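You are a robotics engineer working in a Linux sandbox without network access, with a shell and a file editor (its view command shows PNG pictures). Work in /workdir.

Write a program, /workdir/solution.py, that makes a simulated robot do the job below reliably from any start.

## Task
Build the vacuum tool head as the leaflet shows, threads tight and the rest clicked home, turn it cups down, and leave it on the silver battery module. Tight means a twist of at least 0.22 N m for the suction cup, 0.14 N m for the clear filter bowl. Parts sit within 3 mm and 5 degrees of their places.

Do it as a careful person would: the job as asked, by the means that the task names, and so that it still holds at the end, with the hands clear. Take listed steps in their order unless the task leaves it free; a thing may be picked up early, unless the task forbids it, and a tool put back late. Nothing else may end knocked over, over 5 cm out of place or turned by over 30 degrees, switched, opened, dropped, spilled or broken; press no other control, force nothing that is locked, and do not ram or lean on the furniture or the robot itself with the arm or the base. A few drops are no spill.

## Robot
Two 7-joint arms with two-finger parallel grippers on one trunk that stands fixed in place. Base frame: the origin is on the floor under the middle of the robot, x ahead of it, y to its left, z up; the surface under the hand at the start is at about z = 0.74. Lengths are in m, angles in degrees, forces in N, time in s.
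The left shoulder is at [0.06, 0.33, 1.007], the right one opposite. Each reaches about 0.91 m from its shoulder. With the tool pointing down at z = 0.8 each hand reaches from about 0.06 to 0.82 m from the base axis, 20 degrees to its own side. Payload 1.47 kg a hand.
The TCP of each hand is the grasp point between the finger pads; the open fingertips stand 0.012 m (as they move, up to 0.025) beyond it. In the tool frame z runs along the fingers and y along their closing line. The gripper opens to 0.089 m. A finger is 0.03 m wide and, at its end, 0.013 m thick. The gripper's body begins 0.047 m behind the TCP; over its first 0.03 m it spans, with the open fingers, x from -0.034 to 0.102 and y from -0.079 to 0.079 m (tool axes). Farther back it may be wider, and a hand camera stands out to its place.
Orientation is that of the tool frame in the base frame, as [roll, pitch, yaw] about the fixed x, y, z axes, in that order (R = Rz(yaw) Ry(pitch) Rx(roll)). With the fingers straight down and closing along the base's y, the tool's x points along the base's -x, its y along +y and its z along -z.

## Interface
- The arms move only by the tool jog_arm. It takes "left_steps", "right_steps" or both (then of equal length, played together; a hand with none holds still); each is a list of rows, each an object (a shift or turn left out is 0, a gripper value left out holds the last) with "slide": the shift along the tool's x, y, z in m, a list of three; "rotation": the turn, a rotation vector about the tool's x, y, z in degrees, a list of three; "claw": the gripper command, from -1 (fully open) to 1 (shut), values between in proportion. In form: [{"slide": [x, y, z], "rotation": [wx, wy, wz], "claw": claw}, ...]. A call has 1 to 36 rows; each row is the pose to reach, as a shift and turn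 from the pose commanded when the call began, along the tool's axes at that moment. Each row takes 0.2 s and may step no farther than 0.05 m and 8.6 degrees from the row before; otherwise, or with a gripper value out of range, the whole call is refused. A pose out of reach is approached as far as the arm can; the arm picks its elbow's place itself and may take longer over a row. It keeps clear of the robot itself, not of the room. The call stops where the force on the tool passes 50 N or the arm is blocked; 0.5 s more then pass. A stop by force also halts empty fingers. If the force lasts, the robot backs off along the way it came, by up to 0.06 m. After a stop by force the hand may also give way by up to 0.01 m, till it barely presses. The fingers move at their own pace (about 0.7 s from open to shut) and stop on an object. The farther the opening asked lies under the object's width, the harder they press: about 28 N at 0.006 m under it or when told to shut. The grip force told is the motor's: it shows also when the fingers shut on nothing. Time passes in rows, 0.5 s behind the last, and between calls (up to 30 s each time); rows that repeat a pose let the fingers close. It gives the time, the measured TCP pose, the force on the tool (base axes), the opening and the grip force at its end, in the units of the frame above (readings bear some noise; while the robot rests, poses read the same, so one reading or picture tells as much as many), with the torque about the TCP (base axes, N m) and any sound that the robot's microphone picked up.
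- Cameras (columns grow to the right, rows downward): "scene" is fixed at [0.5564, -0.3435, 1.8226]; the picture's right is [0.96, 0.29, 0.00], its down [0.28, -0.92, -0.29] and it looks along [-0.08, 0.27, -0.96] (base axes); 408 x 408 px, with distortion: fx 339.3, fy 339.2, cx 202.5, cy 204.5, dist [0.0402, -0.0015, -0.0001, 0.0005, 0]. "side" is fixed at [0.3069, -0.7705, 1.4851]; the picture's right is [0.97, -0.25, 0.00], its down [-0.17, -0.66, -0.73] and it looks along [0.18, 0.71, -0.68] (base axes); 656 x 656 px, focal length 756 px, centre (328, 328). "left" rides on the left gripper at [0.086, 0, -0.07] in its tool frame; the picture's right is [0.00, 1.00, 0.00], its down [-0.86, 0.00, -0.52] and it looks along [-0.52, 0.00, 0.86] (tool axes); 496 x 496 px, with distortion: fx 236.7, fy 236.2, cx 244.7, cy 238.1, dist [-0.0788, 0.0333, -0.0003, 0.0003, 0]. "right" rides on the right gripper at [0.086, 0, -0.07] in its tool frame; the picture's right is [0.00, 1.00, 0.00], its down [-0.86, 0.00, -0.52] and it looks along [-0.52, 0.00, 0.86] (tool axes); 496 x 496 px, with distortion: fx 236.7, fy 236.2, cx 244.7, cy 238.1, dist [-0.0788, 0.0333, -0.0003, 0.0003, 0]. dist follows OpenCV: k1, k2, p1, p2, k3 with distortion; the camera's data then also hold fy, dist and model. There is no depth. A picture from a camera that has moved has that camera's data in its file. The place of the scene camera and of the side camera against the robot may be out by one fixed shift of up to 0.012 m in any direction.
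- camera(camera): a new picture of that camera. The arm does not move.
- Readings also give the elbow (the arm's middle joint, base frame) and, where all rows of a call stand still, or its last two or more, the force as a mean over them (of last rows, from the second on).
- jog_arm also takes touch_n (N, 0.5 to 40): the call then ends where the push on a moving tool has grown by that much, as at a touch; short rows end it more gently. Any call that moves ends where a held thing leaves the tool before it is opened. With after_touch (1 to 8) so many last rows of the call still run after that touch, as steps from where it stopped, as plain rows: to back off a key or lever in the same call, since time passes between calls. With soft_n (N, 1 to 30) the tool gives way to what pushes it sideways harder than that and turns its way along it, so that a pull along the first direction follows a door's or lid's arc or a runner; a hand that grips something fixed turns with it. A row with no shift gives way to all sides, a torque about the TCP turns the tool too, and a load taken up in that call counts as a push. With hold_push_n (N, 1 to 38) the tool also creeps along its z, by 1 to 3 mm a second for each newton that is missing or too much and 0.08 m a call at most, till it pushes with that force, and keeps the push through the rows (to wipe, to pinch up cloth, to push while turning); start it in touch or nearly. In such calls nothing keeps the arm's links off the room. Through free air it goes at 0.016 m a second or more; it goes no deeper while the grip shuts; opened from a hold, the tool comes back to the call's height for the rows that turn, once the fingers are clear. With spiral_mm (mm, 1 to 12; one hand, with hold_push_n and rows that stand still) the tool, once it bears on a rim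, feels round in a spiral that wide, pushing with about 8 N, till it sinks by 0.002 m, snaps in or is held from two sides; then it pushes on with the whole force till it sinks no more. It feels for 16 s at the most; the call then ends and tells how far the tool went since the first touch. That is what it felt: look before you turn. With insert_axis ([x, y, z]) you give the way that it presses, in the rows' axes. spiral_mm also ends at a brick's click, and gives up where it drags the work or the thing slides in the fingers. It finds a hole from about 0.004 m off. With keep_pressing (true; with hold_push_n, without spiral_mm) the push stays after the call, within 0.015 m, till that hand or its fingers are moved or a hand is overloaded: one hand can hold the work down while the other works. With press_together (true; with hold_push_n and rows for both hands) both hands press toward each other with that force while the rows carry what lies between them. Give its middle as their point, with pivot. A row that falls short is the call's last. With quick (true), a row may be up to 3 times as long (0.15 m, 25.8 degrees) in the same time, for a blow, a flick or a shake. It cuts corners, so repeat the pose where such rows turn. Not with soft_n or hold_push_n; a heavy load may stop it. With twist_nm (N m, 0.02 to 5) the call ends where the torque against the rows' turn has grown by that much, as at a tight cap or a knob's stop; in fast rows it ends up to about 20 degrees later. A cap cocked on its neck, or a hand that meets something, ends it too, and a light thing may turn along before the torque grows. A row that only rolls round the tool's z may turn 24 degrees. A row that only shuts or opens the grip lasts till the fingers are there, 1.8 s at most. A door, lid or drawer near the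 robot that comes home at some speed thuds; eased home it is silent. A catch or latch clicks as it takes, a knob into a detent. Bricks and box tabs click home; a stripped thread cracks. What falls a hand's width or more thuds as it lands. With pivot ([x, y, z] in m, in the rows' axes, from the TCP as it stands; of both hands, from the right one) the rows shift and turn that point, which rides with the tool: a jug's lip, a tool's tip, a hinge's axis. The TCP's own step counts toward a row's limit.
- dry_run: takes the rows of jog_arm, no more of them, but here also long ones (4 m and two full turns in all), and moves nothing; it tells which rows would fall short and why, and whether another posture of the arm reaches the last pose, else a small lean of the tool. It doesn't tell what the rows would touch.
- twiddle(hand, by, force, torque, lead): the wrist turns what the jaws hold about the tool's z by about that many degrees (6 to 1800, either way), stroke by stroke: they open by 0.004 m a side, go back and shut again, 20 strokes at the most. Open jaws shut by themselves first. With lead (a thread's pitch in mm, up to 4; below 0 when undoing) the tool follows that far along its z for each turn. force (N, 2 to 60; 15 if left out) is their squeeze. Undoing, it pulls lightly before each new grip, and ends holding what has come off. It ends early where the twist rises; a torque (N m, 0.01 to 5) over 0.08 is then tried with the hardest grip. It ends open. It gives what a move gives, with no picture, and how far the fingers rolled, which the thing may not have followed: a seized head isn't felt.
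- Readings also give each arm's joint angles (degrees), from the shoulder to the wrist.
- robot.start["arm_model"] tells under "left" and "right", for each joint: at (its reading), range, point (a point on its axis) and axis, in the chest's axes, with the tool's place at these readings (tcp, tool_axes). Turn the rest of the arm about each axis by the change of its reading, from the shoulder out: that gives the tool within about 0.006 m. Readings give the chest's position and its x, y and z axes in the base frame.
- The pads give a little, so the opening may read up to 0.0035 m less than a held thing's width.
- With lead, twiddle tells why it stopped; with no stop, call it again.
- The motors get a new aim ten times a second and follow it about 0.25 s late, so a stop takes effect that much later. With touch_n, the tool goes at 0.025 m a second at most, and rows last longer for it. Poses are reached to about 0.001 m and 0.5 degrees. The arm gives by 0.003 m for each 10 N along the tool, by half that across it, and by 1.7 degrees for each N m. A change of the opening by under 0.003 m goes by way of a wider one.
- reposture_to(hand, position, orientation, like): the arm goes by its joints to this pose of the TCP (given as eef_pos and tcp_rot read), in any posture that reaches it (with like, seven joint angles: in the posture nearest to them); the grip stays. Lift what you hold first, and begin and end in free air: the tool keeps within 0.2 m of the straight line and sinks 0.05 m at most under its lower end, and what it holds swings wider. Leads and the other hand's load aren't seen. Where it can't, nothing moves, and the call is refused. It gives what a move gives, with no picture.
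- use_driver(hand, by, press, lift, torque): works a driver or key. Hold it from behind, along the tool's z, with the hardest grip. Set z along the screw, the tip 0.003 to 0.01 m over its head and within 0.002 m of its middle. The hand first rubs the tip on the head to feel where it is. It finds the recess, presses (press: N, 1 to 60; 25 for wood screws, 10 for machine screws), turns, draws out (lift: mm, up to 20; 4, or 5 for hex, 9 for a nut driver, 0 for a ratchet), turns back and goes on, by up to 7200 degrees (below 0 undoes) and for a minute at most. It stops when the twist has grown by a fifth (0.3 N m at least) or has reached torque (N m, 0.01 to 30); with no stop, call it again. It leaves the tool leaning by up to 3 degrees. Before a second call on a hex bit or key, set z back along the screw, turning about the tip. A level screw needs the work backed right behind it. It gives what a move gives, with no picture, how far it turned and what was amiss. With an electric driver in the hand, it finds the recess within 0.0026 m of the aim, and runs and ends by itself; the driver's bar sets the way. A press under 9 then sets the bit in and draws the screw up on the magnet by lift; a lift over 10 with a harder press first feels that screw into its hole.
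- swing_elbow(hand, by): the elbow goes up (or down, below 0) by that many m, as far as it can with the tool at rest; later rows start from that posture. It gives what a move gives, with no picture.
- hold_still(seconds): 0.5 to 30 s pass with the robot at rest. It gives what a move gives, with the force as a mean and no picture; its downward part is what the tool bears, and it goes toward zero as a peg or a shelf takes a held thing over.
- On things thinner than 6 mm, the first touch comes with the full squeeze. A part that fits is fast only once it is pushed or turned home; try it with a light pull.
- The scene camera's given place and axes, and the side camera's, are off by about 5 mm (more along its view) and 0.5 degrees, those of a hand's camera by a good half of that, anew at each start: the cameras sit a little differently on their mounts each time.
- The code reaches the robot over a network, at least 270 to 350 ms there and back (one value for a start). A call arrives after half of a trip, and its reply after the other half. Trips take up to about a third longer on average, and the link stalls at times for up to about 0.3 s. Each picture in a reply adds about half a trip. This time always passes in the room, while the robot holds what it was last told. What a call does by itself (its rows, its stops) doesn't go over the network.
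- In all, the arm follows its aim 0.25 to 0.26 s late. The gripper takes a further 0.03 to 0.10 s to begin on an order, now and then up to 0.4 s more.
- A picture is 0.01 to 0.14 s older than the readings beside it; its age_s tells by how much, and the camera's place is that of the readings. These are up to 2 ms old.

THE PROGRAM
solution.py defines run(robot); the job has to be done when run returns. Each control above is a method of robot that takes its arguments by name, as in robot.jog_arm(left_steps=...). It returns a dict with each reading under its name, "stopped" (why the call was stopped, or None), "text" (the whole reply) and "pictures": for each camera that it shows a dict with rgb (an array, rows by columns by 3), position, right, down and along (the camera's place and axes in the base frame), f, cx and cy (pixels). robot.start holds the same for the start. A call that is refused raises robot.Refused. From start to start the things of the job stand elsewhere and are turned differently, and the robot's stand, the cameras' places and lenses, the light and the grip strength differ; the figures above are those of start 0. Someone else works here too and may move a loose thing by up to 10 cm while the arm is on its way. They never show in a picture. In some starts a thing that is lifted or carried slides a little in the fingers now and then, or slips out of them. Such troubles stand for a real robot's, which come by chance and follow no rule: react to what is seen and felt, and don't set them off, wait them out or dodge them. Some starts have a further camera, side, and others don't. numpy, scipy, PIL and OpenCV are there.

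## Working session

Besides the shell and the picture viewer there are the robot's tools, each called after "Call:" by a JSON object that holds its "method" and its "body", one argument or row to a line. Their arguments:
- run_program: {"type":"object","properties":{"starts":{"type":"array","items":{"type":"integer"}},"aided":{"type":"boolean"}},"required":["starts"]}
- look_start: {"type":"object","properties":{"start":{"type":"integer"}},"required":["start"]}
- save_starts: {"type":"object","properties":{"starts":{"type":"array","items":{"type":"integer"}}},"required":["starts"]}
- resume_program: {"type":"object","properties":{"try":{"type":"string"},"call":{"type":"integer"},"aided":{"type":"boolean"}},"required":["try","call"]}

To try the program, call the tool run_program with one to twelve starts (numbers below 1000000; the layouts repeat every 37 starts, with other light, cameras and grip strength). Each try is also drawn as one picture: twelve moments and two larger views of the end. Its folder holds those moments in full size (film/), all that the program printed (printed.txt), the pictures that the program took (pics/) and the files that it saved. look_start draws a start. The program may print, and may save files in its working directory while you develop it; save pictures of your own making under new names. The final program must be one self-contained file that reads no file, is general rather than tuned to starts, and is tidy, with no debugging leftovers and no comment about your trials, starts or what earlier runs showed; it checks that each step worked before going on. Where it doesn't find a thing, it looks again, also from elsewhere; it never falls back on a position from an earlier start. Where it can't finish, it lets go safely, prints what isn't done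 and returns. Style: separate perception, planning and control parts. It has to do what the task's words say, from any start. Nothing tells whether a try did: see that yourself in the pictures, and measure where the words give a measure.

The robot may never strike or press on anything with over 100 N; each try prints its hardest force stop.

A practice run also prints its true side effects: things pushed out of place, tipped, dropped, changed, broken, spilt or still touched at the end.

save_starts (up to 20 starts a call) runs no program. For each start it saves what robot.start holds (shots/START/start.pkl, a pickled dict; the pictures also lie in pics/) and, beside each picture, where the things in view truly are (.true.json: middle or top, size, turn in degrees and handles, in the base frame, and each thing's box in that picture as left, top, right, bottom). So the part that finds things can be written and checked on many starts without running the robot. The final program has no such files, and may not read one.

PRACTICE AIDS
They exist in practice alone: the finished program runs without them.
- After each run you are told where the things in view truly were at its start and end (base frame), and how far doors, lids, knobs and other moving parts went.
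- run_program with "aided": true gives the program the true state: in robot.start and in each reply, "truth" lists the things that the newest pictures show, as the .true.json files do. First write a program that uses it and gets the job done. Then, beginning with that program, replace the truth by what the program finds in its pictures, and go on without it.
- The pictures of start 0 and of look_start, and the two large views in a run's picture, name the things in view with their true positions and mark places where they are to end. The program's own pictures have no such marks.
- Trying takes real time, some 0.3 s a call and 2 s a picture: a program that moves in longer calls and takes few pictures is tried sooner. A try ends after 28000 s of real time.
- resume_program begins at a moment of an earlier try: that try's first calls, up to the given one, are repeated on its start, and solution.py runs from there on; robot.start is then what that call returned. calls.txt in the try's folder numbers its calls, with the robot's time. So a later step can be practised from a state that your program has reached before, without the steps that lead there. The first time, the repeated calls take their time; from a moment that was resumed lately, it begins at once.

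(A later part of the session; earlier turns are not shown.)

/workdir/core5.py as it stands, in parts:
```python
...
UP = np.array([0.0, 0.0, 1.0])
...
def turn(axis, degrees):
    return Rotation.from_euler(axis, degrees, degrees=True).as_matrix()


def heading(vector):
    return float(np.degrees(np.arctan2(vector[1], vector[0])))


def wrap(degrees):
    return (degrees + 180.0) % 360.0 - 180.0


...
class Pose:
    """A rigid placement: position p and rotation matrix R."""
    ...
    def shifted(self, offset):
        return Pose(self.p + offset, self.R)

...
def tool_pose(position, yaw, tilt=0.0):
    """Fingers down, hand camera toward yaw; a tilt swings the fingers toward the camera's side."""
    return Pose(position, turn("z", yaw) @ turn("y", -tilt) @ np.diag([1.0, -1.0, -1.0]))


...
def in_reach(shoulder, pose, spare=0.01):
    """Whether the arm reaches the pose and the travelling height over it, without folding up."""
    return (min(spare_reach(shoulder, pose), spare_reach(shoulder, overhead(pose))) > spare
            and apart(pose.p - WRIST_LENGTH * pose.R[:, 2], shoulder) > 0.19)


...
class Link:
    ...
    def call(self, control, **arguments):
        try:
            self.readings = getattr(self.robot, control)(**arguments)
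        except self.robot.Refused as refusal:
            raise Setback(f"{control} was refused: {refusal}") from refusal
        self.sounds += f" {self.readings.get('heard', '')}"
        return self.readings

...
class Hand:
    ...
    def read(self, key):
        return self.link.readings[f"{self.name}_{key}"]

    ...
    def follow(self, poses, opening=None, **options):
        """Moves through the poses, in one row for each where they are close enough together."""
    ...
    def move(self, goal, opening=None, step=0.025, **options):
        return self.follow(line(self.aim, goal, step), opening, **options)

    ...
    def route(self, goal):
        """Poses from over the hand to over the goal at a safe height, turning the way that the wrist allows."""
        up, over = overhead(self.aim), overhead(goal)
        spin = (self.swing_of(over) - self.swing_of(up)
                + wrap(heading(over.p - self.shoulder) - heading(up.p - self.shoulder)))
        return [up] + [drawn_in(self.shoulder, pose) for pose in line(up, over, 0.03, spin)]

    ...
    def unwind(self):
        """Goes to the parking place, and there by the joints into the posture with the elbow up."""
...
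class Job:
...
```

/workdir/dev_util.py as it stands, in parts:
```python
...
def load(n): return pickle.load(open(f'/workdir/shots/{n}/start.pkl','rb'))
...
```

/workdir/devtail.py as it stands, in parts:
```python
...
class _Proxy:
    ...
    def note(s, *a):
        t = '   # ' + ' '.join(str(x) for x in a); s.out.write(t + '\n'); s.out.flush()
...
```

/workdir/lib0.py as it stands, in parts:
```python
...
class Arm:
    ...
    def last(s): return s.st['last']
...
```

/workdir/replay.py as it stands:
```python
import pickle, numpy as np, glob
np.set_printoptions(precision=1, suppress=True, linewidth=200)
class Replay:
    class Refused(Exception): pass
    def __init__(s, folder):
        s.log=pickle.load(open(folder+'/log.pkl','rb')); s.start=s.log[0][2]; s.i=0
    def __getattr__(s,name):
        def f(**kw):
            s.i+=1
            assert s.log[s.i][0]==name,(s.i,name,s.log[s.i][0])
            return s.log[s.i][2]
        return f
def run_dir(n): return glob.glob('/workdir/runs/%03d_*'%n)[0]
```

```bash
cd /workdir && ls runs | tail -12; cat t_n.py t_j.py; for s in 4 5 12; do echo == $s; cat runs/023_start$s/printed.txt | cut -c1-250 | head -12; grep -n "SETBACK" runs/023_start$s/trace.txt | head -3; done
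```

```text
023_start0
023_start12
023_start14
023_start2
023_start20
023_start3
023_start4
023_start5
023_start6
023_start7
023_start8
023_start9
"""t_n.py RUN START first last [width]: notes and stops of a trace between line numbers"""
import sys
run, s, a, b = sys.argv[1], sys.argv[2], int(sys.argv[3]), int(sys.argv[4]); w=int(sys.argv[5]) if len(sys.argv)>5 else 200
L=open(f'runs/{int(run):03d}_start{s}/trace.txt').read().split('\n'); n=0
for i,l in enumerate(L,1):
    if l[:1].isdigit(): n=l.split()[0]
    if a<=i<=b and (l.startswith('   #') or 'left the tool' in l or 'short' in l): print(i,f'c{n}',l.strip()[:w].replace('np.float64','').replace('np.int64',''))
"""t_j.py RUN START hand first last : joint history"""
import pickle, sys, numpy as np
run, s, h = sys.argv[1:4]; a, b = int(sys.argv[4]), int(sys.argv[5])
log=[x for x in pickle.load(open(f'runs/{int(run):03d}_start{s}/log.pkl','rb')) if x[0]!='dry_run']
names={int(l.split()[0]):l.split()[3] for l in open(f'runs/{int(run):03d}_start{s}/trace.txt') if l[0].isdigit()}
last=None; thr=float(sys.argv[6]) if len(sys.argv)>6 else 25
for i in range(a,min(b,len(log))):
    r=log[i][2]
    if h+'_joint angles' not in r: continue
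    q=np.array(r[h+'_joint angles'])
    sh=[l[l.find('(row'):][:90] for l in r['text'].split('\n') if 'short' in l]
    if last is None or np.abs(q-last)[:6].max()>thr or sh:
        print(i,names.get(i,'')[-28:],np.round(q).astype(int).tolist(),np.round(np.array(r[h+'_eef_pos'])*1000).astype(int).tolist(),np.round(r[h+'_tcp_rot']).astype(int).tolist(),*sh); last=q
== 4
Trying again, as reposture_to was refused: it found no way there; nothing moved.
Trying again, as reposture_to was refused: it found no way there; nothing moved.
Trying again, as reposture_to was refused: it found no way there; nothing moved.
Trying again, as reposture_to was refused: it found no way there; nothing moved.
Trying again, as reposture_to was refused: it found no way there; nothing moved.
Giving up, as reposture_to was refused: it found no way there; nothing moved.
Giving up, as reposture_to was refused: it found no way there; nothing moved.
Not done: fit a yellow ejector; fit a black silencer; fit a orange tipped sensor; fit a orange tipped sensor; fit a red spacer; fit a red spacer; fit a red spacer; fit a red spacer; fit a suction cup; fit a suction cup; fit a suction cup; fit a sucti
cpu 30
169:   # SETBACK reposture_to was refused: it found no way there; nothing moved
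172:   # SETBACK reposture_to was refused: it found no way there; nothing moved
175:   # SETBACK reposture_to was refused: it found no way there; nothing moved
== 5
Trying again, as the held thing left the tool (on purpose).
Trying again, as the held thing left the tool (on purpose).
Trying again, as the held thing left the tool (on purpose).
Trying again, as the held thing left the tool (on purpose).
Trying again, as the fingers of the left hand met something.
Trying again, as reposture_to was refused: it found no way there; nothing moved.
Trying again, as reposture_to was refused: it found no way there; nothing moved.
Trying again, as reposture_to was refused: it found no way there; nothing moved.
Trying again, as reposture_to was refused: it found no way there; nothing moved.
Giving up, as reposture_to was refused: it found no way there; nothing moved.
Giving up, as reposture_to was refused: it found no way there; nothing moved.
Not done: fit a suction cup; tighten a suction cup; tighten a suction cup; tighten a suction cup; tighten a suction cup; stand the head on the module.
91:   # SETBACK the held thing left the tool (on purpose)
296:   # SETBACK the held thing left the tool (on purpose)
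486:   # SETBACK the held thing left the tool (on purpose)
== 12
Trying again, as the suction cup is not where it was.
Trying again, as reposture_to was refused: it found no way there; nothing moved.
Trying again, as reposture_to was refused: it found no way there; nothing moved.
Trying again, as reposture_to was refused: it found no way there; nothing moved.
Trying again, as reposture_to was refused: it found no way there; nothing moved.
Giving up, as reposture_to was refused: it found no way there; nothing moved.
Giving up, as reposture_to was refused: it found no way there; nothing moved.
Not done: fit a suction cup; tighten a suction cup; tighten a suction cup; tighten a suction cup; tighten a suction cup; stand the head on the module.
cpu 75
473:   # SETBACK the suction cup is not where it was
532:   # SETBACK reposture_to was refused: it found no way there; nothing moved
535:   # SETBACK reposture_to was refused: it found no way there; nothing moved
```

```bash
cd /workdir && export OMP_NUM_THREADS=1 OPENBLAS_NUM_THREADS=1; sed -n 158,170p runs/023_start4/trace.txt | cut -c1-260; python t_j.py 23 4 left 0 200 30; echo; sed -n 522,533p runs/023_start12/trace.txt | cut -c1-260;  python t_j.py 23 12 left 340 460 25; python - <<'E'
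import pickle,numpy as np
d=pickle.load(open('shots/4/start.pkl','rb'))
m=d['arm_model']['left']
for k,v in m.items(): print(k,np.round(v,3).tolist())
E
```

```text
   # TAKE yellow ejector left [712.74  60.91 740.  ] yaw -42 z [ 0.19 -0.17 -0.97] cost 0.74
117 l jog_arm fetch>take>travel  t=295 p[648.   64.9 909.9] r[179.8, -11.7, -13.6] F[ 0.  -0.2  0.1] T[-0.06, -0.03, -0.01] o34.8 g0  
118 l jog_arm fetch>take>travel  t=297 p[709.9  63.6 909.8] r[-179.9, -15.1, -42.5] F[-0.1  0.1 -1. ] T[0.03, 0.02, -0.04] o34.8 g0  
119 l jog_arm take>travel>move {'touch_n': 6} t=301 p[708.6  64.  822.1] r[-179.9, -15.2, -42.4] F[ 0.6 -0.3  0.3] T[0.01, -0.01, 0.02] o34.8 g0  
120 l camera fetch>take>look 
   # seen [-0.31  0.01] 1.00
121 l jog_arm fetch>take>descend {'touch_n': 5} t=305 p[709.   64.2 772.2] r[-179.9, -15.2, -42.4] F[0.5 0.2 0.9] T[0.01, 0.01, 0.01] o34.8 g0  
122 l jog_arm take>grasp>set_opening  t=307 p[709.   64.2 772.1] r[-179.9, -15.2, -42.4] F[-0.   0.1 -0.1] T[0.03, 0.01, 0.0] o18.7 g28  
123 l jog_arm unwind>rise>move  t=310 p[709.5  64.3 908.4] r[-180.0, -14.9, -42.3] F[ 0.  -0.3  0.3] T[0.06, 0.03, -0.03] o18.7 g28  
124 l jog_arm choose>unwind>move  t=314 p[ 456.6  342.8 1005.6] r[-180.0, -14.9, -42.3] F[ 0.  -0.3 -0.4] T[0.0, -0.03, 0.02] o18.7 g28  
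125 l jog_arm choose>unwind>move  t=316 p[ 329.7  478.9 1048.7] r[-180.0, -14.9, -42.3] F[-0.4  0.3  0.3] T[-0.01, 0.01, 0.03] o18.7 g28  
   # SETBACK reposture_to was refused: it found no way there; nothing moved
   # frame [0.403, 0.043, 0.778] y-84.0 t0 [0.74, 0.816]
0  [70, -31, -38, 117, -19, 89, -144] [404, 225, 1097] [-180, 0, -180]
3 survey>unwind>move [48, -62, -45, 130, -39, 100, -166] [329, 482, 1050] [-180, 0, -180]
4 finish>survey>unwind [-31, -34, 2, 134, 1, 80, 0] [330, 480, 1050] [-180, 0, 30]
10 survey>wide_views>travel [-14, -33, 12, 141, 11, 46, -8] [470, 330, 1050] [180, -25, 0]
12 survey>wide_views>travel [-13, 6, 20, 105, -3, 44, 2] [660, 259, 1050] [180, -25, -7]
18 survey>views_around>travel [1, -22, 42, 153, 36, 22, -26] [388, 61, 909] [-180, -25, -39]
20 survey>views_around>travel [-50, -25, 87, 126, 30, 60, 65] [388, 28, 910] [-180, 0, 46]
22 park>unwind>move [-39, -41, 20, 140, 13, 80, 19] [341, 390, 1024] [180, 0, 45]
39 fetch>take>travel [-20, -6, 18, 134, 3, 53, -2] [475, 340, 910] [-180, 0, 2]
61 bringing>bring>travel [-11, 2, 48, 135, -3, 44, 152] [401, 69, 858] [180, 0, 112]
75 release>rise>move [-66, 14, 106, 130, -17, 55, 13] [401, 68, 912] [180, 0, -38]
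77 choose>unwind>move [-121, 68, 135, 133, -42, 102, -11] [337, 434, 1036] [180, 0, -38]
79 tighten_alone>choose>unwind [-32, -34, 2, 134, 1, 80, 0] [331, 480, 1051] [180, 0, 30]
80 ighten_alone>close_on>travel [-50, -30, 80, 129, 34, 61, 124] [399, 70, 908] [-180, 0, 112]
85 ighten_alone>screw_down>roll [-87, -14, 125, 136, 19, 37, -14] [401, 68, 809] [180, 0, -38]
89 screw_down>wind_back>roll [-63, -47, 98, 133, 59, 58, 109] [399, 71, 805] [180, 0, 113]
93 ighten_alone>screw_down>roll [-84, -15, 122, 136, 22, 37, -66] [400, 68, 808] [-180, 0, -88]
97 screw_down>wind_back>roll [-63, -53, 96, 132, 64, 62, 106] [399, 69, 804] [180, 0, 113]
101 ighten_alone>screw_down>roll [-79, -18, 118, 136, 27, 38, -70] [400, 68, 806] [180, 0, -88]
105 screw_down>wind_back>roll [-63, -56, 95, 132, 65, 64, 105] [398, 71, 801] [180, 0, 112]
117 fetch>take>travel [-113, -43, 123, 89, 41, 58, -12] [648, 65, 910] [180, -12, -14]
124 choose>unwind>move [-128, 38, 130, 136, -23, 60, -27] [457, 343, 1006] [-180, -15, -42]

   # TAKE suction cup left [516.87 246.97 755.87] yaw -10 z [ 0.82 -0.14 -0.55] cost 1.85
375 l jog_arm stand_up>take>travel  t=870 p[479.3 250.7 909.9] r[-179.9, -50.0, -0.2] F[ 0.9 -0.1 -0.2] T[0.02, -0.02, 0.03] o55.5 g0  
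376 l jog_arm stand_up>take>travel  t=872 p[477.4 253.3 910. ] r[-179.4, -56.4, -10.1] F[-0.3  0.1 -0.4] T[0.05, 0.04, -0.02] o55.5 g0  
377 l jog_arm take>travel>move {'touch_n': 6} t=877 p[476.9 253.7 822.7] r[-179.6, -56.5, -9.9] F[-0.6  0.   1.2] T[-0.01, 0.01, 0.01] o55.5 g0  
378 l camera stand_up>take>look 
   # seen [-0.08  0.03] 0.92
379 l jog_arm stand_up>take>descend {'touch_n': 5} t=882 p[476.8 253.4 772.9] r[179.1, -56.6, -8.9] F[ 0.5 -0.1 -0.1] T[-0.02, 0.0, -0.03] o55.5 g0  
380 l jog_arm take>grasp>set_opening  t=884 p[476.7 253.4 772.8] r[179.1, -56.6, -8.9] F[-0.2  0.  -0.1] T[-0.03, 0.04, 0.02] o38.3 g27  
381 l jog_arm unwind>rise>move  t=887 p[476.7 253.3 908.5] r[179.1, -56.5, -8.9] F[ 0.7 -0.7 -0.4] T[-0.02, 0.03, -0.01] o38.3 g28  
382 l jog_arm choose>unwind>move  t=891 p[ 330.   479.9 1050.2] r[179.2, -56.5, -8.9] F[ 0.6  0.4 -0.5] T[0.03, 0.02, 0.0] o38.3 g27  
   # SETBACK reposture_to was refused: it found no way there; nothing moved
   # frame [0.467, 0.037, 0.778] y-92.0 t0 [0.74, 0.816] cup [0.352, 0.476, 1.035] y74.0 t83 [1.004, 1.065]
341 look_again>wide_views>travel [18, -42, -33, 132, -22, 86, 24] [329, 481, 1052] [-180, 0, 30]
346 look_again>wide_views>travel [45, -35, -15, 134, -9, 81, 9] [340, 200, 1050] [180, 0, -25]
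348 look_again>wide_views>travel [28, -14, -44, 123, -16, 43, 11] [551, 498, 1050] [-180, -25, 19]
350 look_again>wide_views>travel [43, 19, -29, 93, 15, 41, -9] [701, 121, 1051] [180, -30, -18]
352 stand_up>views_around>travel [34, 0, -18, 127, 0, 53, -88] [491, 207, 911] [-180, 0, -104]
354 stand_up>views_around>travel [22, -17, -4, 155, -3, 17, 2] [461, 191, 910] [-180, -25, -19]
356 stand_up>views_around>travel [8, 0, 14, 127, 0, 53, 88] [474, 159, 910] [-180, 0, 66]
359 take>travel>move [3, 10, 9, 132, 29, 41, 69] [483, 178, 825] [180, 20, 79]
364 bringing>bring>travel [0, 21, 11, 112, -4, 68, 3] [498, 251, 834] [180, 20, -10]
371 stand_up>views_around>travel [-10, -19, 23, 155, 20, 19, -14] [474, 255, 910] [180, -25, -10]
373 stand_up>views_around>travel [-40, 0, 54, 127, 1, 54, 88] [493, 225, 910] [-180, 0, 75]
375 stand_up>take>travel [-54, -28, 61, 168, -27, -28, 46] [479, 251, 910] [-180, -50, 0]
376 stand_up>take>travel [-88, -53, 81, 166, -43, -65, 64] [477, 253, 910] [-179, -56, -10]
377 take>travel>move [-104, -63, 112, 164, -18, -77, 59] [477, 254, 823] [-180, -56, -10]
381 unwind>rise>move [-88, -51, 82, 167, -42, -65, 63] [477, 253, 908] [179, -56, -9]
382 choose>unwind>move [-118, -28, 34, 151, -108, -84, 52] [330, 480, 1050] [179, -56, -9]
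at [69.75, -31.44, -38.53, 116.94, -18.95, 88.73, -144.0]
range [[-175.0, 175.0], [-116.0, 118.0], [-175.0, 175.0], [-3.0, 181.0], [-175.0, 175.0], [-95.0, 178.0], [-175.0, 175.0]]
point [[0.06, 0.33, 0.0], [0.06, 0.33, 0.0], [0.007, 0.473, 0.25], [0.05, 0.452, 0.271], [0.343, 0.27, 0.337], [0.343, 0.27, 0.337], [0.404, 0.225, 0.24]]
axis [[0.0, 0.0, -1.0], [0.938, 0.346, 0.0], [0.181, -0.489, -0.853], [0.55, 0.769, -0.325], [-0.809, 0.588, 0.023], [0.588, 0.809, -0.0], [0.001, 0.0, 1.0]]Traceback (most recent call last):
  File "<stdin>", line 4, in <module>
    return _wrapfunc(a, 'round', decimals=decimals, out=out)
    return _wrapit(obj, method, *args, **kwds)
    result = getattr(arr, method)(*args, **kwds)
numpy._core._exceptions._UFuncOutputCastingError: Cannot cast ufunc 'multiply' output from dtype('float64') to dtype('bool') with casting rule 'same_kind'
```

```bash
cd /workdir && export OMP_NUM_THREADS=1 OPENBLAS_NUM_THREADS=1; cat > t_fk.py <<'E'
import pickle, numpy as np, glob
from scipy.spatial.transform import Rotation as Rot
np.set_printoptions(precision=3, suppress=True, linewidth=200)
def fk(m, q, chest=np.array([0,0,1.007])):
    p=np.array(m['tcp'],float); R=np.array(m['tool_axes'],float).T
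    for i in range(6,-1,-1):
        a=np.array(m['axis'][i]); a=a/np.linalg.norm(a); r=Rot.from_rotvec(a*np.radians(q[i]-m['at'][i])).as_matrix(); c=np.array(m['point'][i])
        p=r@(p-c)+c; R=r@R
    return p+chest,R
def path(m,q0,q1):
    P=np.array([fk(m,np.array(q0)*(1-s)+np.array(q1)*s)[0] for s in np.linspace(0,1,21)])
    a,b=P[0],P[-1]; d=b-a; t=np.clip((P-a)@d/max(d@d,1e-9),0,1)
    return np.linalg.norm(P-a-t[:,None]*d,axis=1).max(), min(a[2],b[2])-P[:,2].min()
if __name__=='__main__':
  for f in sorted(glob.glob('runs/02[23]_start*/log.pkl')):
    log=pickle.load(open(f,'rb')); M=log[0][2]['arm_model']; last=log[0][2]
    for name,kw,r in log:
        if name=='reposture_to':
            h=kw['hand']; q0=last[h+'_joint angles']; q1=r[h+'_joint angles']; dev,sink=path(M[h],q0,q1)
            if sink>0.04 or dev>0.15: print(f[5:16],h,np.round(q0).astype(int),'dev %.3f sink %.3f dt %.0f'%(dev,sink,r['clock']-last['clock']))
        if 'left_joint angles' in r: last=r
    if 'reposture_to was refused' in open(f.replace('log.pkl','printed.txt')).read().split('Not done')[0][-200:]:
        print('REFUSED',f[5:16],last['left_joint angles'],path(M['left'],last['left_joint angles'],[-31,-34,2,134,1,80,0]))
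E
python t_fk.py; python - <<'E'
import json,glob,numpy as np
for s in range(0,37):
    t=json.load(open(glob.glob(f'shots/{s}/**/*scene*.true.json',recursive=True)[0]))
    t=t if isinstance(t,list) else t.get('things',t)
    print(s,[(x['name'][:12],x.get('centre',x.get('top')),x.get('yaw')) for x in t if any(k in x['name'] for k in ('leaflet','module','frame'))])
E
```

```text
022_start13 right [ 120   37 -157  133   14   82  -14] dev 0.179 sink 0.176 dt 4
022_start17 left [-133   61  135  130  -39   99   44] dev 0.194 sink 0.185 dt 4
022_start20 right [-145   51  138  131  -31   92   34] dev 0.187 sink 0.182 dt 4
022_start20 left [ 121   37 -158  133   13   82  -13] dev 0.179 sink 0.177 dt 6
022_start3/ right [-147   51  139  132  -30   91   34] dev 0.189 sink 0.183 dt 5
022_start33 right [-141   55  137  131  -34   94   38] dev 0.191 sink 0.184 dt 4
022_start5/ left [-129   64  134  129  -41  102   46] dev 0.195 sink 0.185 dt 4
022_start5/ right [-139   57  136  131  -35   95   40] dev 0.190 sink 0.183 dt 4
022_start6/ right [-142   53  137  131  -33   93   37] dev 0.189 sink 0.183 dt 4
022_start6/ left [-135   59  135  130  -38   98   42] dev 0.192 sink 0.184 dt 4
022_start7/ right [-132   62  135  130  -39  100   45] dev 0.194 sink 0.185 dt 5
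022_start8/ right [-135   59  135  130  -37   98   42] dev 0.191 sink 0.184 dt 4
022_start8/ left [-141   54  137  131  -34   94   38] dev 0.189 sink 0.183 dt 4
022_start9/ left [ 120   37 -157  133   14   82  -13] dev 0.179 sink 0.177 dt 5
023_start12 right [-140   55  137  130  -34   95   39] dev 0.189 sink 0.182 dt 4
REFUSED 023_start12 [-116.7, -27.4, 33.2, 150.6, -108.5, -83.1, 51.9] (np.float64(0.2580091817050371), np.float64(0.0))
023_start14 right [-132   61  135  130  -39  100   44] dev 0.193 sink 0.183 dt 4
023_start14 right [ -18  -19  -49  138 -133  -63   66] dev 0.265 sink 0.000 dt 4
023_start2/ right [-125   94  134  134  -46  101  -26] dev 0.248 sink 0.223 dt 5
023_start2/ right [-147   50  139  131  -30   91   34] dev 0.186 sink 0.181 dt 4
023_start20 right [-144   52  138  131  -32   92   36] dev 0.187 sink 0.181 dt 4
023_start20 left [-153   88  134  151  -42   73  -11] dev 0.281 sink 0.259 dt 5
023_start20 left [ -49  -19  -16  136 -135  -63   78] dev 0.270 sink 0.000 dt 5
023_start3/ right [-143   53  138  131  -32   92   36] dev 0.188 sink 0.182 dt 4
023_start4/ right [-126   93  134  134  -45  100  -26] dev 0.246 sink 0.222 dt 5
023_start4/ left [-123   69  134  129  -44  107  -16] dev 0.198 sink 0.184 dt 4
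REFUSED 023_start4/ [-148.7, 62.4, 135.5, 135.9, -28.9, 84.6, -40.3] (np.float64(0.21519774178576997), np.float64(0.20713984403093766))
023_start5/ right [-116   75  135  127  -48  113  -13] dev 0.197 sink 0.180 dt 4
REFUSED 023_start5/ [-51.9, -31.5, -16.1, 147.8, -128.6, -52.3, 83.7] (np.float64(0.24557642545271985), np.float64(0.0))
023_start6/ right [-141   55  137  131  -34   94   38] dev 0.189 sink 0.182 dt 4
023_start6/ right [-146   92  128  144  -37   80  -33] dev 0.278 sink 0.256 dt 5
023_start6/ left [-113   86  113  108  -18  113  -81] dev 0.196 sink 0.177 dt 4
REFUSED 023_start6/ [-29.9, -34.3, 0.9, 134.4, 0.4, 79.6, 1.2] (np.float64(1.2897562007414434e-05), np.float64(0.0))
023_start7/ right [-129   90  133  135  -44   97  -27] dev 0.247 sink 0.225 dt 4
023_start7/ left [-130   62  134  129  -40  101   45] dev 0.193 sink 0.183 dt 6
023_start7/ right [ -47   -1  -22  129 -129  -82   49] dev 0.284 sink 0.000 dt 4
023_start8/ right [-134   60  135  130  -38   98   43] dev 0.192 sink 0.183 dt 4
023_start8/ left [-139   55  136  130  -35   95   39] dev 0.190 sink 0.183 dt 4
023_start9/ right [-117   75  134  128  -48  112  -13] dev 0.199 sink 0.182 dt 4
023_start9/ left [ -33   -5  -37  132 -128  -77   53] dev 0.278 sink 0.000 dt 4
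0 [('silver batte', [0.56, -0.35, 0.837], -90.0), ('tool head fr', [0.49, -0.02, 0.778], -90.0)]
1 [('silver batte', [0.56, -0.3, 0.837], -90.0), ('tool head fr', [0.473, -0.018, 0.778], -93.0)]
2 [('silver batte', [0.51, -0.25, 0.837], -90.0), ('tool head fr', [0.387, 0.023, 0.778], -92.0)]
3 [('silver batte', [0.61, -0.3, 0.837], -90.0), ('tool head fr', [0.528, 0.001, 0.778], -97.0)]
4 [('silver batte', [0.51, -0.25, 0.837], -90.0), ('tool head fr', [0.404, 0.043, 0.778], -84.0)]
5 [('silver batte', [0.56, -0.35, 0.837], -90.0), ('tool head fr', [0.478, -0.042, 0.778], -90.0)]
6 [('silver batte', [0.56, -0.2, 0.837], -90.0), ('tool head fr', [0.567, 0.117, 0.778], -139.0)]
7 [('silver batte', [0.46, -0.3, 0.837], -90.0), ('tool head fr', [0.434, 0.048, 0.778], -83.0)]
8 [('silver batte', [0.51, -0.2, 0.837], -90.0), ('tool head fr', [0.453, 0.155, 0.778], 95.0)]
9 [('silver batte', [0.61, -0.4, 0.837], -90.0), ('tool head fr', [0.55, -0.101, 0.778], 71.0)]
10 [('silver batte', [0.46, -0.35, 0.837], -90.0), ('tool head fr', [0.353, -0.09, 0.778], 100.0)]
11 [('silver batte', [0.56, -0.3, 0.837], -90.0), ('tool head fr', [0.489, 0.037, 0.778], -93.0)]
12 [('silver batte', [0.56, -0.25, 0.837], -90.0), ('tool head fr', [0.469, 0.034, 0.778], -88.0)]
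13 [('silver batte', [0.46, -0.3, 0.837], -90.0), ('tool head fr', [0.386, -0.004, 0.778], 100.0)]
14 [('silver batte', [0.56, -0.35, 0.837], -90.0), ('tool head fr', [0.466, -0.076, 0.778], 102.0)]
15 [('silver batte', [0.51, -0.3, 0.837], -90.0), ('tool head fr', [0.404, -0.009, 0.778], 75.0)]
16 [('silver batte', [0.56, -0.2, 0.837], -90.0), ('tool head fr', [0.421, 0.072, 0.778], -88.0)]
17 [('silver batte', [0.61, -0.4, 0.837], -90.0), ('tool head fr', [0.52, -0.109, 0.778], -100.0)]
18 [('silver batte', [0.56, -0.4, 0.837], -90.0), ('tool head fr', [0.444, -0.097, 0.778], 80.0)]
19 [('silver batte', [0.56, -0.3, 0.837], -90.0), ('tool head fr', [0.49, 0.03, 0.778], -90.0)]
20 [('silver batte', [0.61, -0.25, 0.837], -90.0), ('tool head fr', [0.599, 0.051, 0.778], -1.0)]
21 [('silver batte', [0.61, -0.3, 0.837], -90.0), ('tool head fr', [0.479, 0.051, 0.778], -88.0)]
22 [('silver batte', [0.51, -0.3, 0.837], -90.0), ('tool head fr', [0.421, 0.012, 0.778], 80.0)]
23 [('silver batte', [0.56, -0.2, 0.837], -90.0), ('tool head fr', [0.526, 0.096, 0.778], 83.0)]
24 [('silver batte', [0.61, -0.4, 0.837], -90.0), ('tool head fr', [0.554, -0.055, 0.778], -86.0)]
25 [('silver batte', [0.56, -0.35, 0.837], -90.0), ('tool head fr', [0.449, -0.07, 0.778], 97.0)]
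26 [('silver batte', [0.61, -0.35, 0.837], -90.0), ('tool head fr', [0.54, -0.02, 0.778], -90.0)]
27 [('silver batte', [0.56, -0.35, 0.837], -90.0), ('tool head fr', [0.521, -0.025, 0.778], -90.0)]
28 [('silver batte', [0.51, -0.25, 0.837], -90.0), ('tool head fr', [0.417, 0.05, 0.778], 99.0)]
29 [('silver batte', [0.56, -0.3, 0.837], -90.0), ('tool head fr', [0.466, 0.049, 0.778], 0.0)]
30 [('silver batte', [0.46, -0.35, 0.837], -90.0), ('tool head fr', [0.391, -0.028, 0.778], -91.0)]
31 [('silver batte', [0.56, -0.3, 0.837], -90.0), ('tool head fr', [0.5, 0.011, 0.778], -95.0)]
32 [('silver batte', [0.61, -0.3, 0.837], -90.0), ('tool head fr', [0.536, 0.006, 0.778], 2.0)]
33 [('silver batte', [0.61, -0.2, 0.837], -90.0), ('tool head fr', [0.558, 0.14, 0.778], -98.0)]
34 [('silver batte', [0.46, -0.25, 0.837], -90.0), ('tool head fr', [0.376, 0.066, 0.778], 0.0)]
35 [('silver batte', [0.51, -0.2, 0.837], -90.0), ('tool head fr', [0.432, 0.119, 0.778], 92.0)]
36 [('silver batte', [0.46, -0.25, 0.837], -90.0), ('tool head fr', [0.38, 0.084, 0.778], 89.0)]
```

```bash
cd /workdir && ls runs/023_start8 runs/023_start8/film | head -40; cat t_pics.py; cat ds.py
```

```text
runs/023_start8:
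calls.txt
film
film.png
log.pkl
pics
printed.txt
solution.py
trace.txt

runs/023_start8/film:
00_0s.png
01_61s.png
02_134s.png
03_226s.png
04_352s.png
05_543s.png
06_844s.png
07_1040s.png
08_1296s.png
09_1607s.png
10_1985s.png
11_2321s.png
import pickle,sys
from dev_util import *
# usage: RUN START n1 n2 ... [full]  (call numbers) ; crops around the fingers
L=[x for x in pickle.load(open('runs/%03d_start%s/log.pkl'%(int(sys.argv[1]),sys.argv[2]),'rb')) if x[0]!='dry_run']
full='full' in sys.argv
ims=[]
for n in [a for a in sys.argv[3:] if a.isdigit()]:
    im=list(L[int(n)][2]['pictures'].values())[0]['rgb']
    im=im.copy() if full else cv2.resize(im[150:350,145:345],None,fx=2,fy=2,interpolation=cv2.INTER_CUBIC)
    im=gam(im,0.8); cv2.putText(im,n,(5,20),0,.7,(255,255,0),2); ims.append(im)
save('v/a.png',grid(ims,min(3 if full else 4,len(ims))))
"""looks(run) -> list of dict(start,n,hand,who,view,truth,kind,notes)"""
import pickle,glob,re,os,numpy as np
import core
from core import *
from replay import Replay
np.set_printoptions(precision=2, suppress=True, linewidth=200)
def mounts(d):
    f=d+'/mounts.pkl'
    if not os.path.exists(f):
        import importlib
        j=(importlib.import_module('core3') if int(d[5:8])<=21 else importlib.import_module('core4') if int(d[5:8])==22 else core).Job(Replay(d)); j.survey()
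        pickle.dump({h.name:(h.mount.pose.p,h.mount.pose.R) for h in j.hands},open(f,'wb'))
    return {k:Mount(Pose(*v)) for k,v in pickle.load(open(f,'rb')).items()}
def looks(run,starts=None,want=''):
    for d in sorted(glob.glob('runs/%03d_start*'%run)):
        st=int(d.split('start')[-1])
        if starts and st not in starts: continue
        M=mounts(d); L=[x for x in pickle.load(open(d+'/log.pkl','rb')) if x[0]!='dry_run']
        lines=[l for l in open(d+'/trace.txt').read().split('\n') if ' dry_run ' not in l]; kind=None; bal={'left':BENCH_RGB,'right':BENCH_RGB}; last=L[0][2]
        for i,l in enumerate(lines):
            if '# TAKE' in l: kind=[k for k in KINDS if k.name in l][0]
            m=re.match(r'(\d+) (\w) (\w+) (\S+)',l)
            if not m: continue
            n=int(m[1]); r=L[n][2]
            if m[3]!='camera': last=r; continue
            h=L[n][1]['camera']
            if h not in M: continue
            pic=r['pictures'][h]; b=bench_colour(pic['rgb']); bal[h]=bal[h] if b is None else b
            if want not in m[4]: continue
            notes=[]
            for l2 in lines[i+1:]:
                if '#' not in l2: break
                notes.append(l2.strip())
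            yield dict(start=st,n=n,hand=h,who=m[4],view=View(pic,M[h],bal[h],last[h+'_opening']),truth=r.get('truth',[]),kind=kind,notes=notes,last=last,pic=pic)
```

View /workdir/start0/pics/000_side.png

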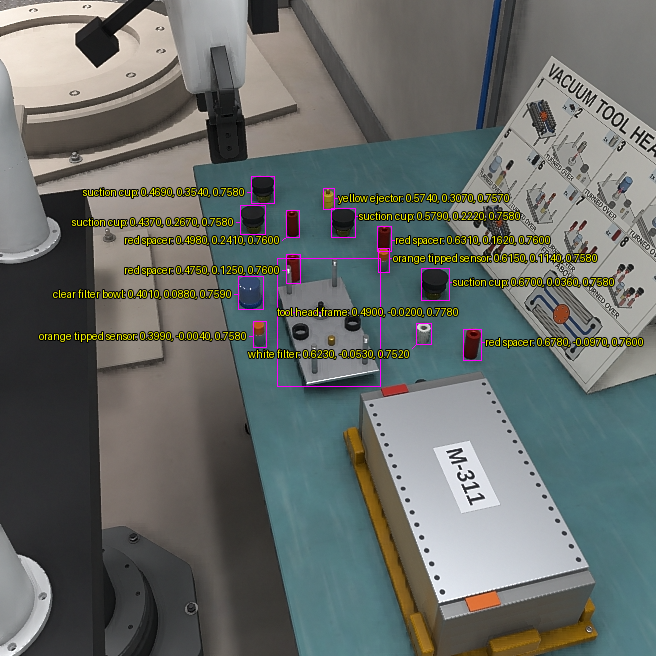

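```bash
cd /workdir && export OMP_NUM_THREADS=1 OPENBLAS_NUM_THREADS=1; cat ed.py build.sh; sed -i 's/importlib.import_module(.core4.) if int(d\[5:8\])==22 else core/importlib.import_module("core4") if int(d[5:8])==22 else importlib.import_module("core5") if int(d[5:8])==23 else core/' ds.py
cat > e11.py <<'E'

def experiment(robot):
    job = Job(robot); seed = int(abs(robot.start['left_eef_pos'][0]) * 1e4); rng = np.random.default_rng(seed); mode = seed % 3
    def rep(hand, goal):
        like = [-hand.side * heading(goal.p - hand.shoulder), -10, 0, 115, 0, 70, 0]
        try:
            hand.link.call("reposture_to", hand=hand.name, position=goal.p.tolist(), like=[float(x) for x in like],
                       orientation=Rotation.from_matrix(goal.R).as_euler("xyz", degrees=True).tolist())
        except Setback:
            return False
        hand.aim = hand.pose
        return True
    J = lambda h: np.round(h.read('joint angles')).astype(int).tolist()
    for hand in job.hands: hand.unwind()
    hand = job.hands[seed // 3 % 2]
    while job.link.readings['clock'] < 420:
        p = np.array([rng.uniform(0.35, 0.72), hand.side * rng.uniform(-0.1, 0.4), 0.95]); tilt = rng.choice([0, 0, 0, 25, 40, 55, 60, -30])
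        goal = tool_pose(p, heading(p - hand.shoulder) + rng.uniform(-1, 1) * (150 if tilt == 0 else 80), tilt)
        if not in_reach(hand.shoulder, goal): continue
        st = hand.follow(hand.route(goal)[1:])
        if hand.is_wound or st:
            q0 = J(hand); out = turn('z', hand.side * 30)[:, 0]
            far = hand.parking.shifted(out * 0.15)
            stage = hand.parking if mode == 0 else far
            swing = wrap(hand.side * 30 - heading(hand.aim.p - hand.shoulder))
            st2 = hand.move(Pose(stage.p, turn('z', swing) @ hand.aim.R)); q1 = J(hand); t0 = job.link.readings['clock']
            goals = [far, tool_pose(far.p, hand.side * 30, 45), hand.parking, far.shifted(-UP * 0.08)]
            if mode == 2: goals = [hand.parking] + goals
            k = next((i for i, g in enumerate(goals) if rep(hand, g)), None)
            note('UNW', mode, tilt, st, q0, st2, q1, 'goal', k, J(hand), '%.0f' % (job.link.readings['clock'] - t0))
E
./build.sh e11.py
```

```text
def sub(fn, old, new, count=1):
    p = '/workdir/src/' + fn; s = open(p).read()
    assert s.count(old) >= 1, ('missing', fn, old[:80])
    assert count != 1 or s.count(old) == 1, ('ambiguous', fn, old[:80])
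    open(p, 'w').write(s.replace(old, new))
def between(fn, first, upto, new):
    """Replaces the text from first up to (not including) upto."""
    p = '/workdir/src/' + fn; s = open(p).read()
    assert s.count(first) == 1, ('first', s.count(first), first)
    a = s.index(first); b = s.index(upto, a + 1) if upto else len(s)
    open(p, 'w').write(s[:a] + new + s[b:])
A, B, C, D, E, F, G = 'a_geometry.py b_models.py c_perception.py d_planning.py e_control.py f_scene.py g_job.py'.split()
#!/bin/bash
# build.sh [experiment file]: src -> core.py (no DEV lines); solution.py = src + experiment + dev harness
cd /workdir; cat src/[a-g]_*.py > _dev.py; grep -v '# DEV$' _dev.py > core.py; cat _dev.py $1 devtail.py > solution.py; python3 -m py_compile solution.py
```

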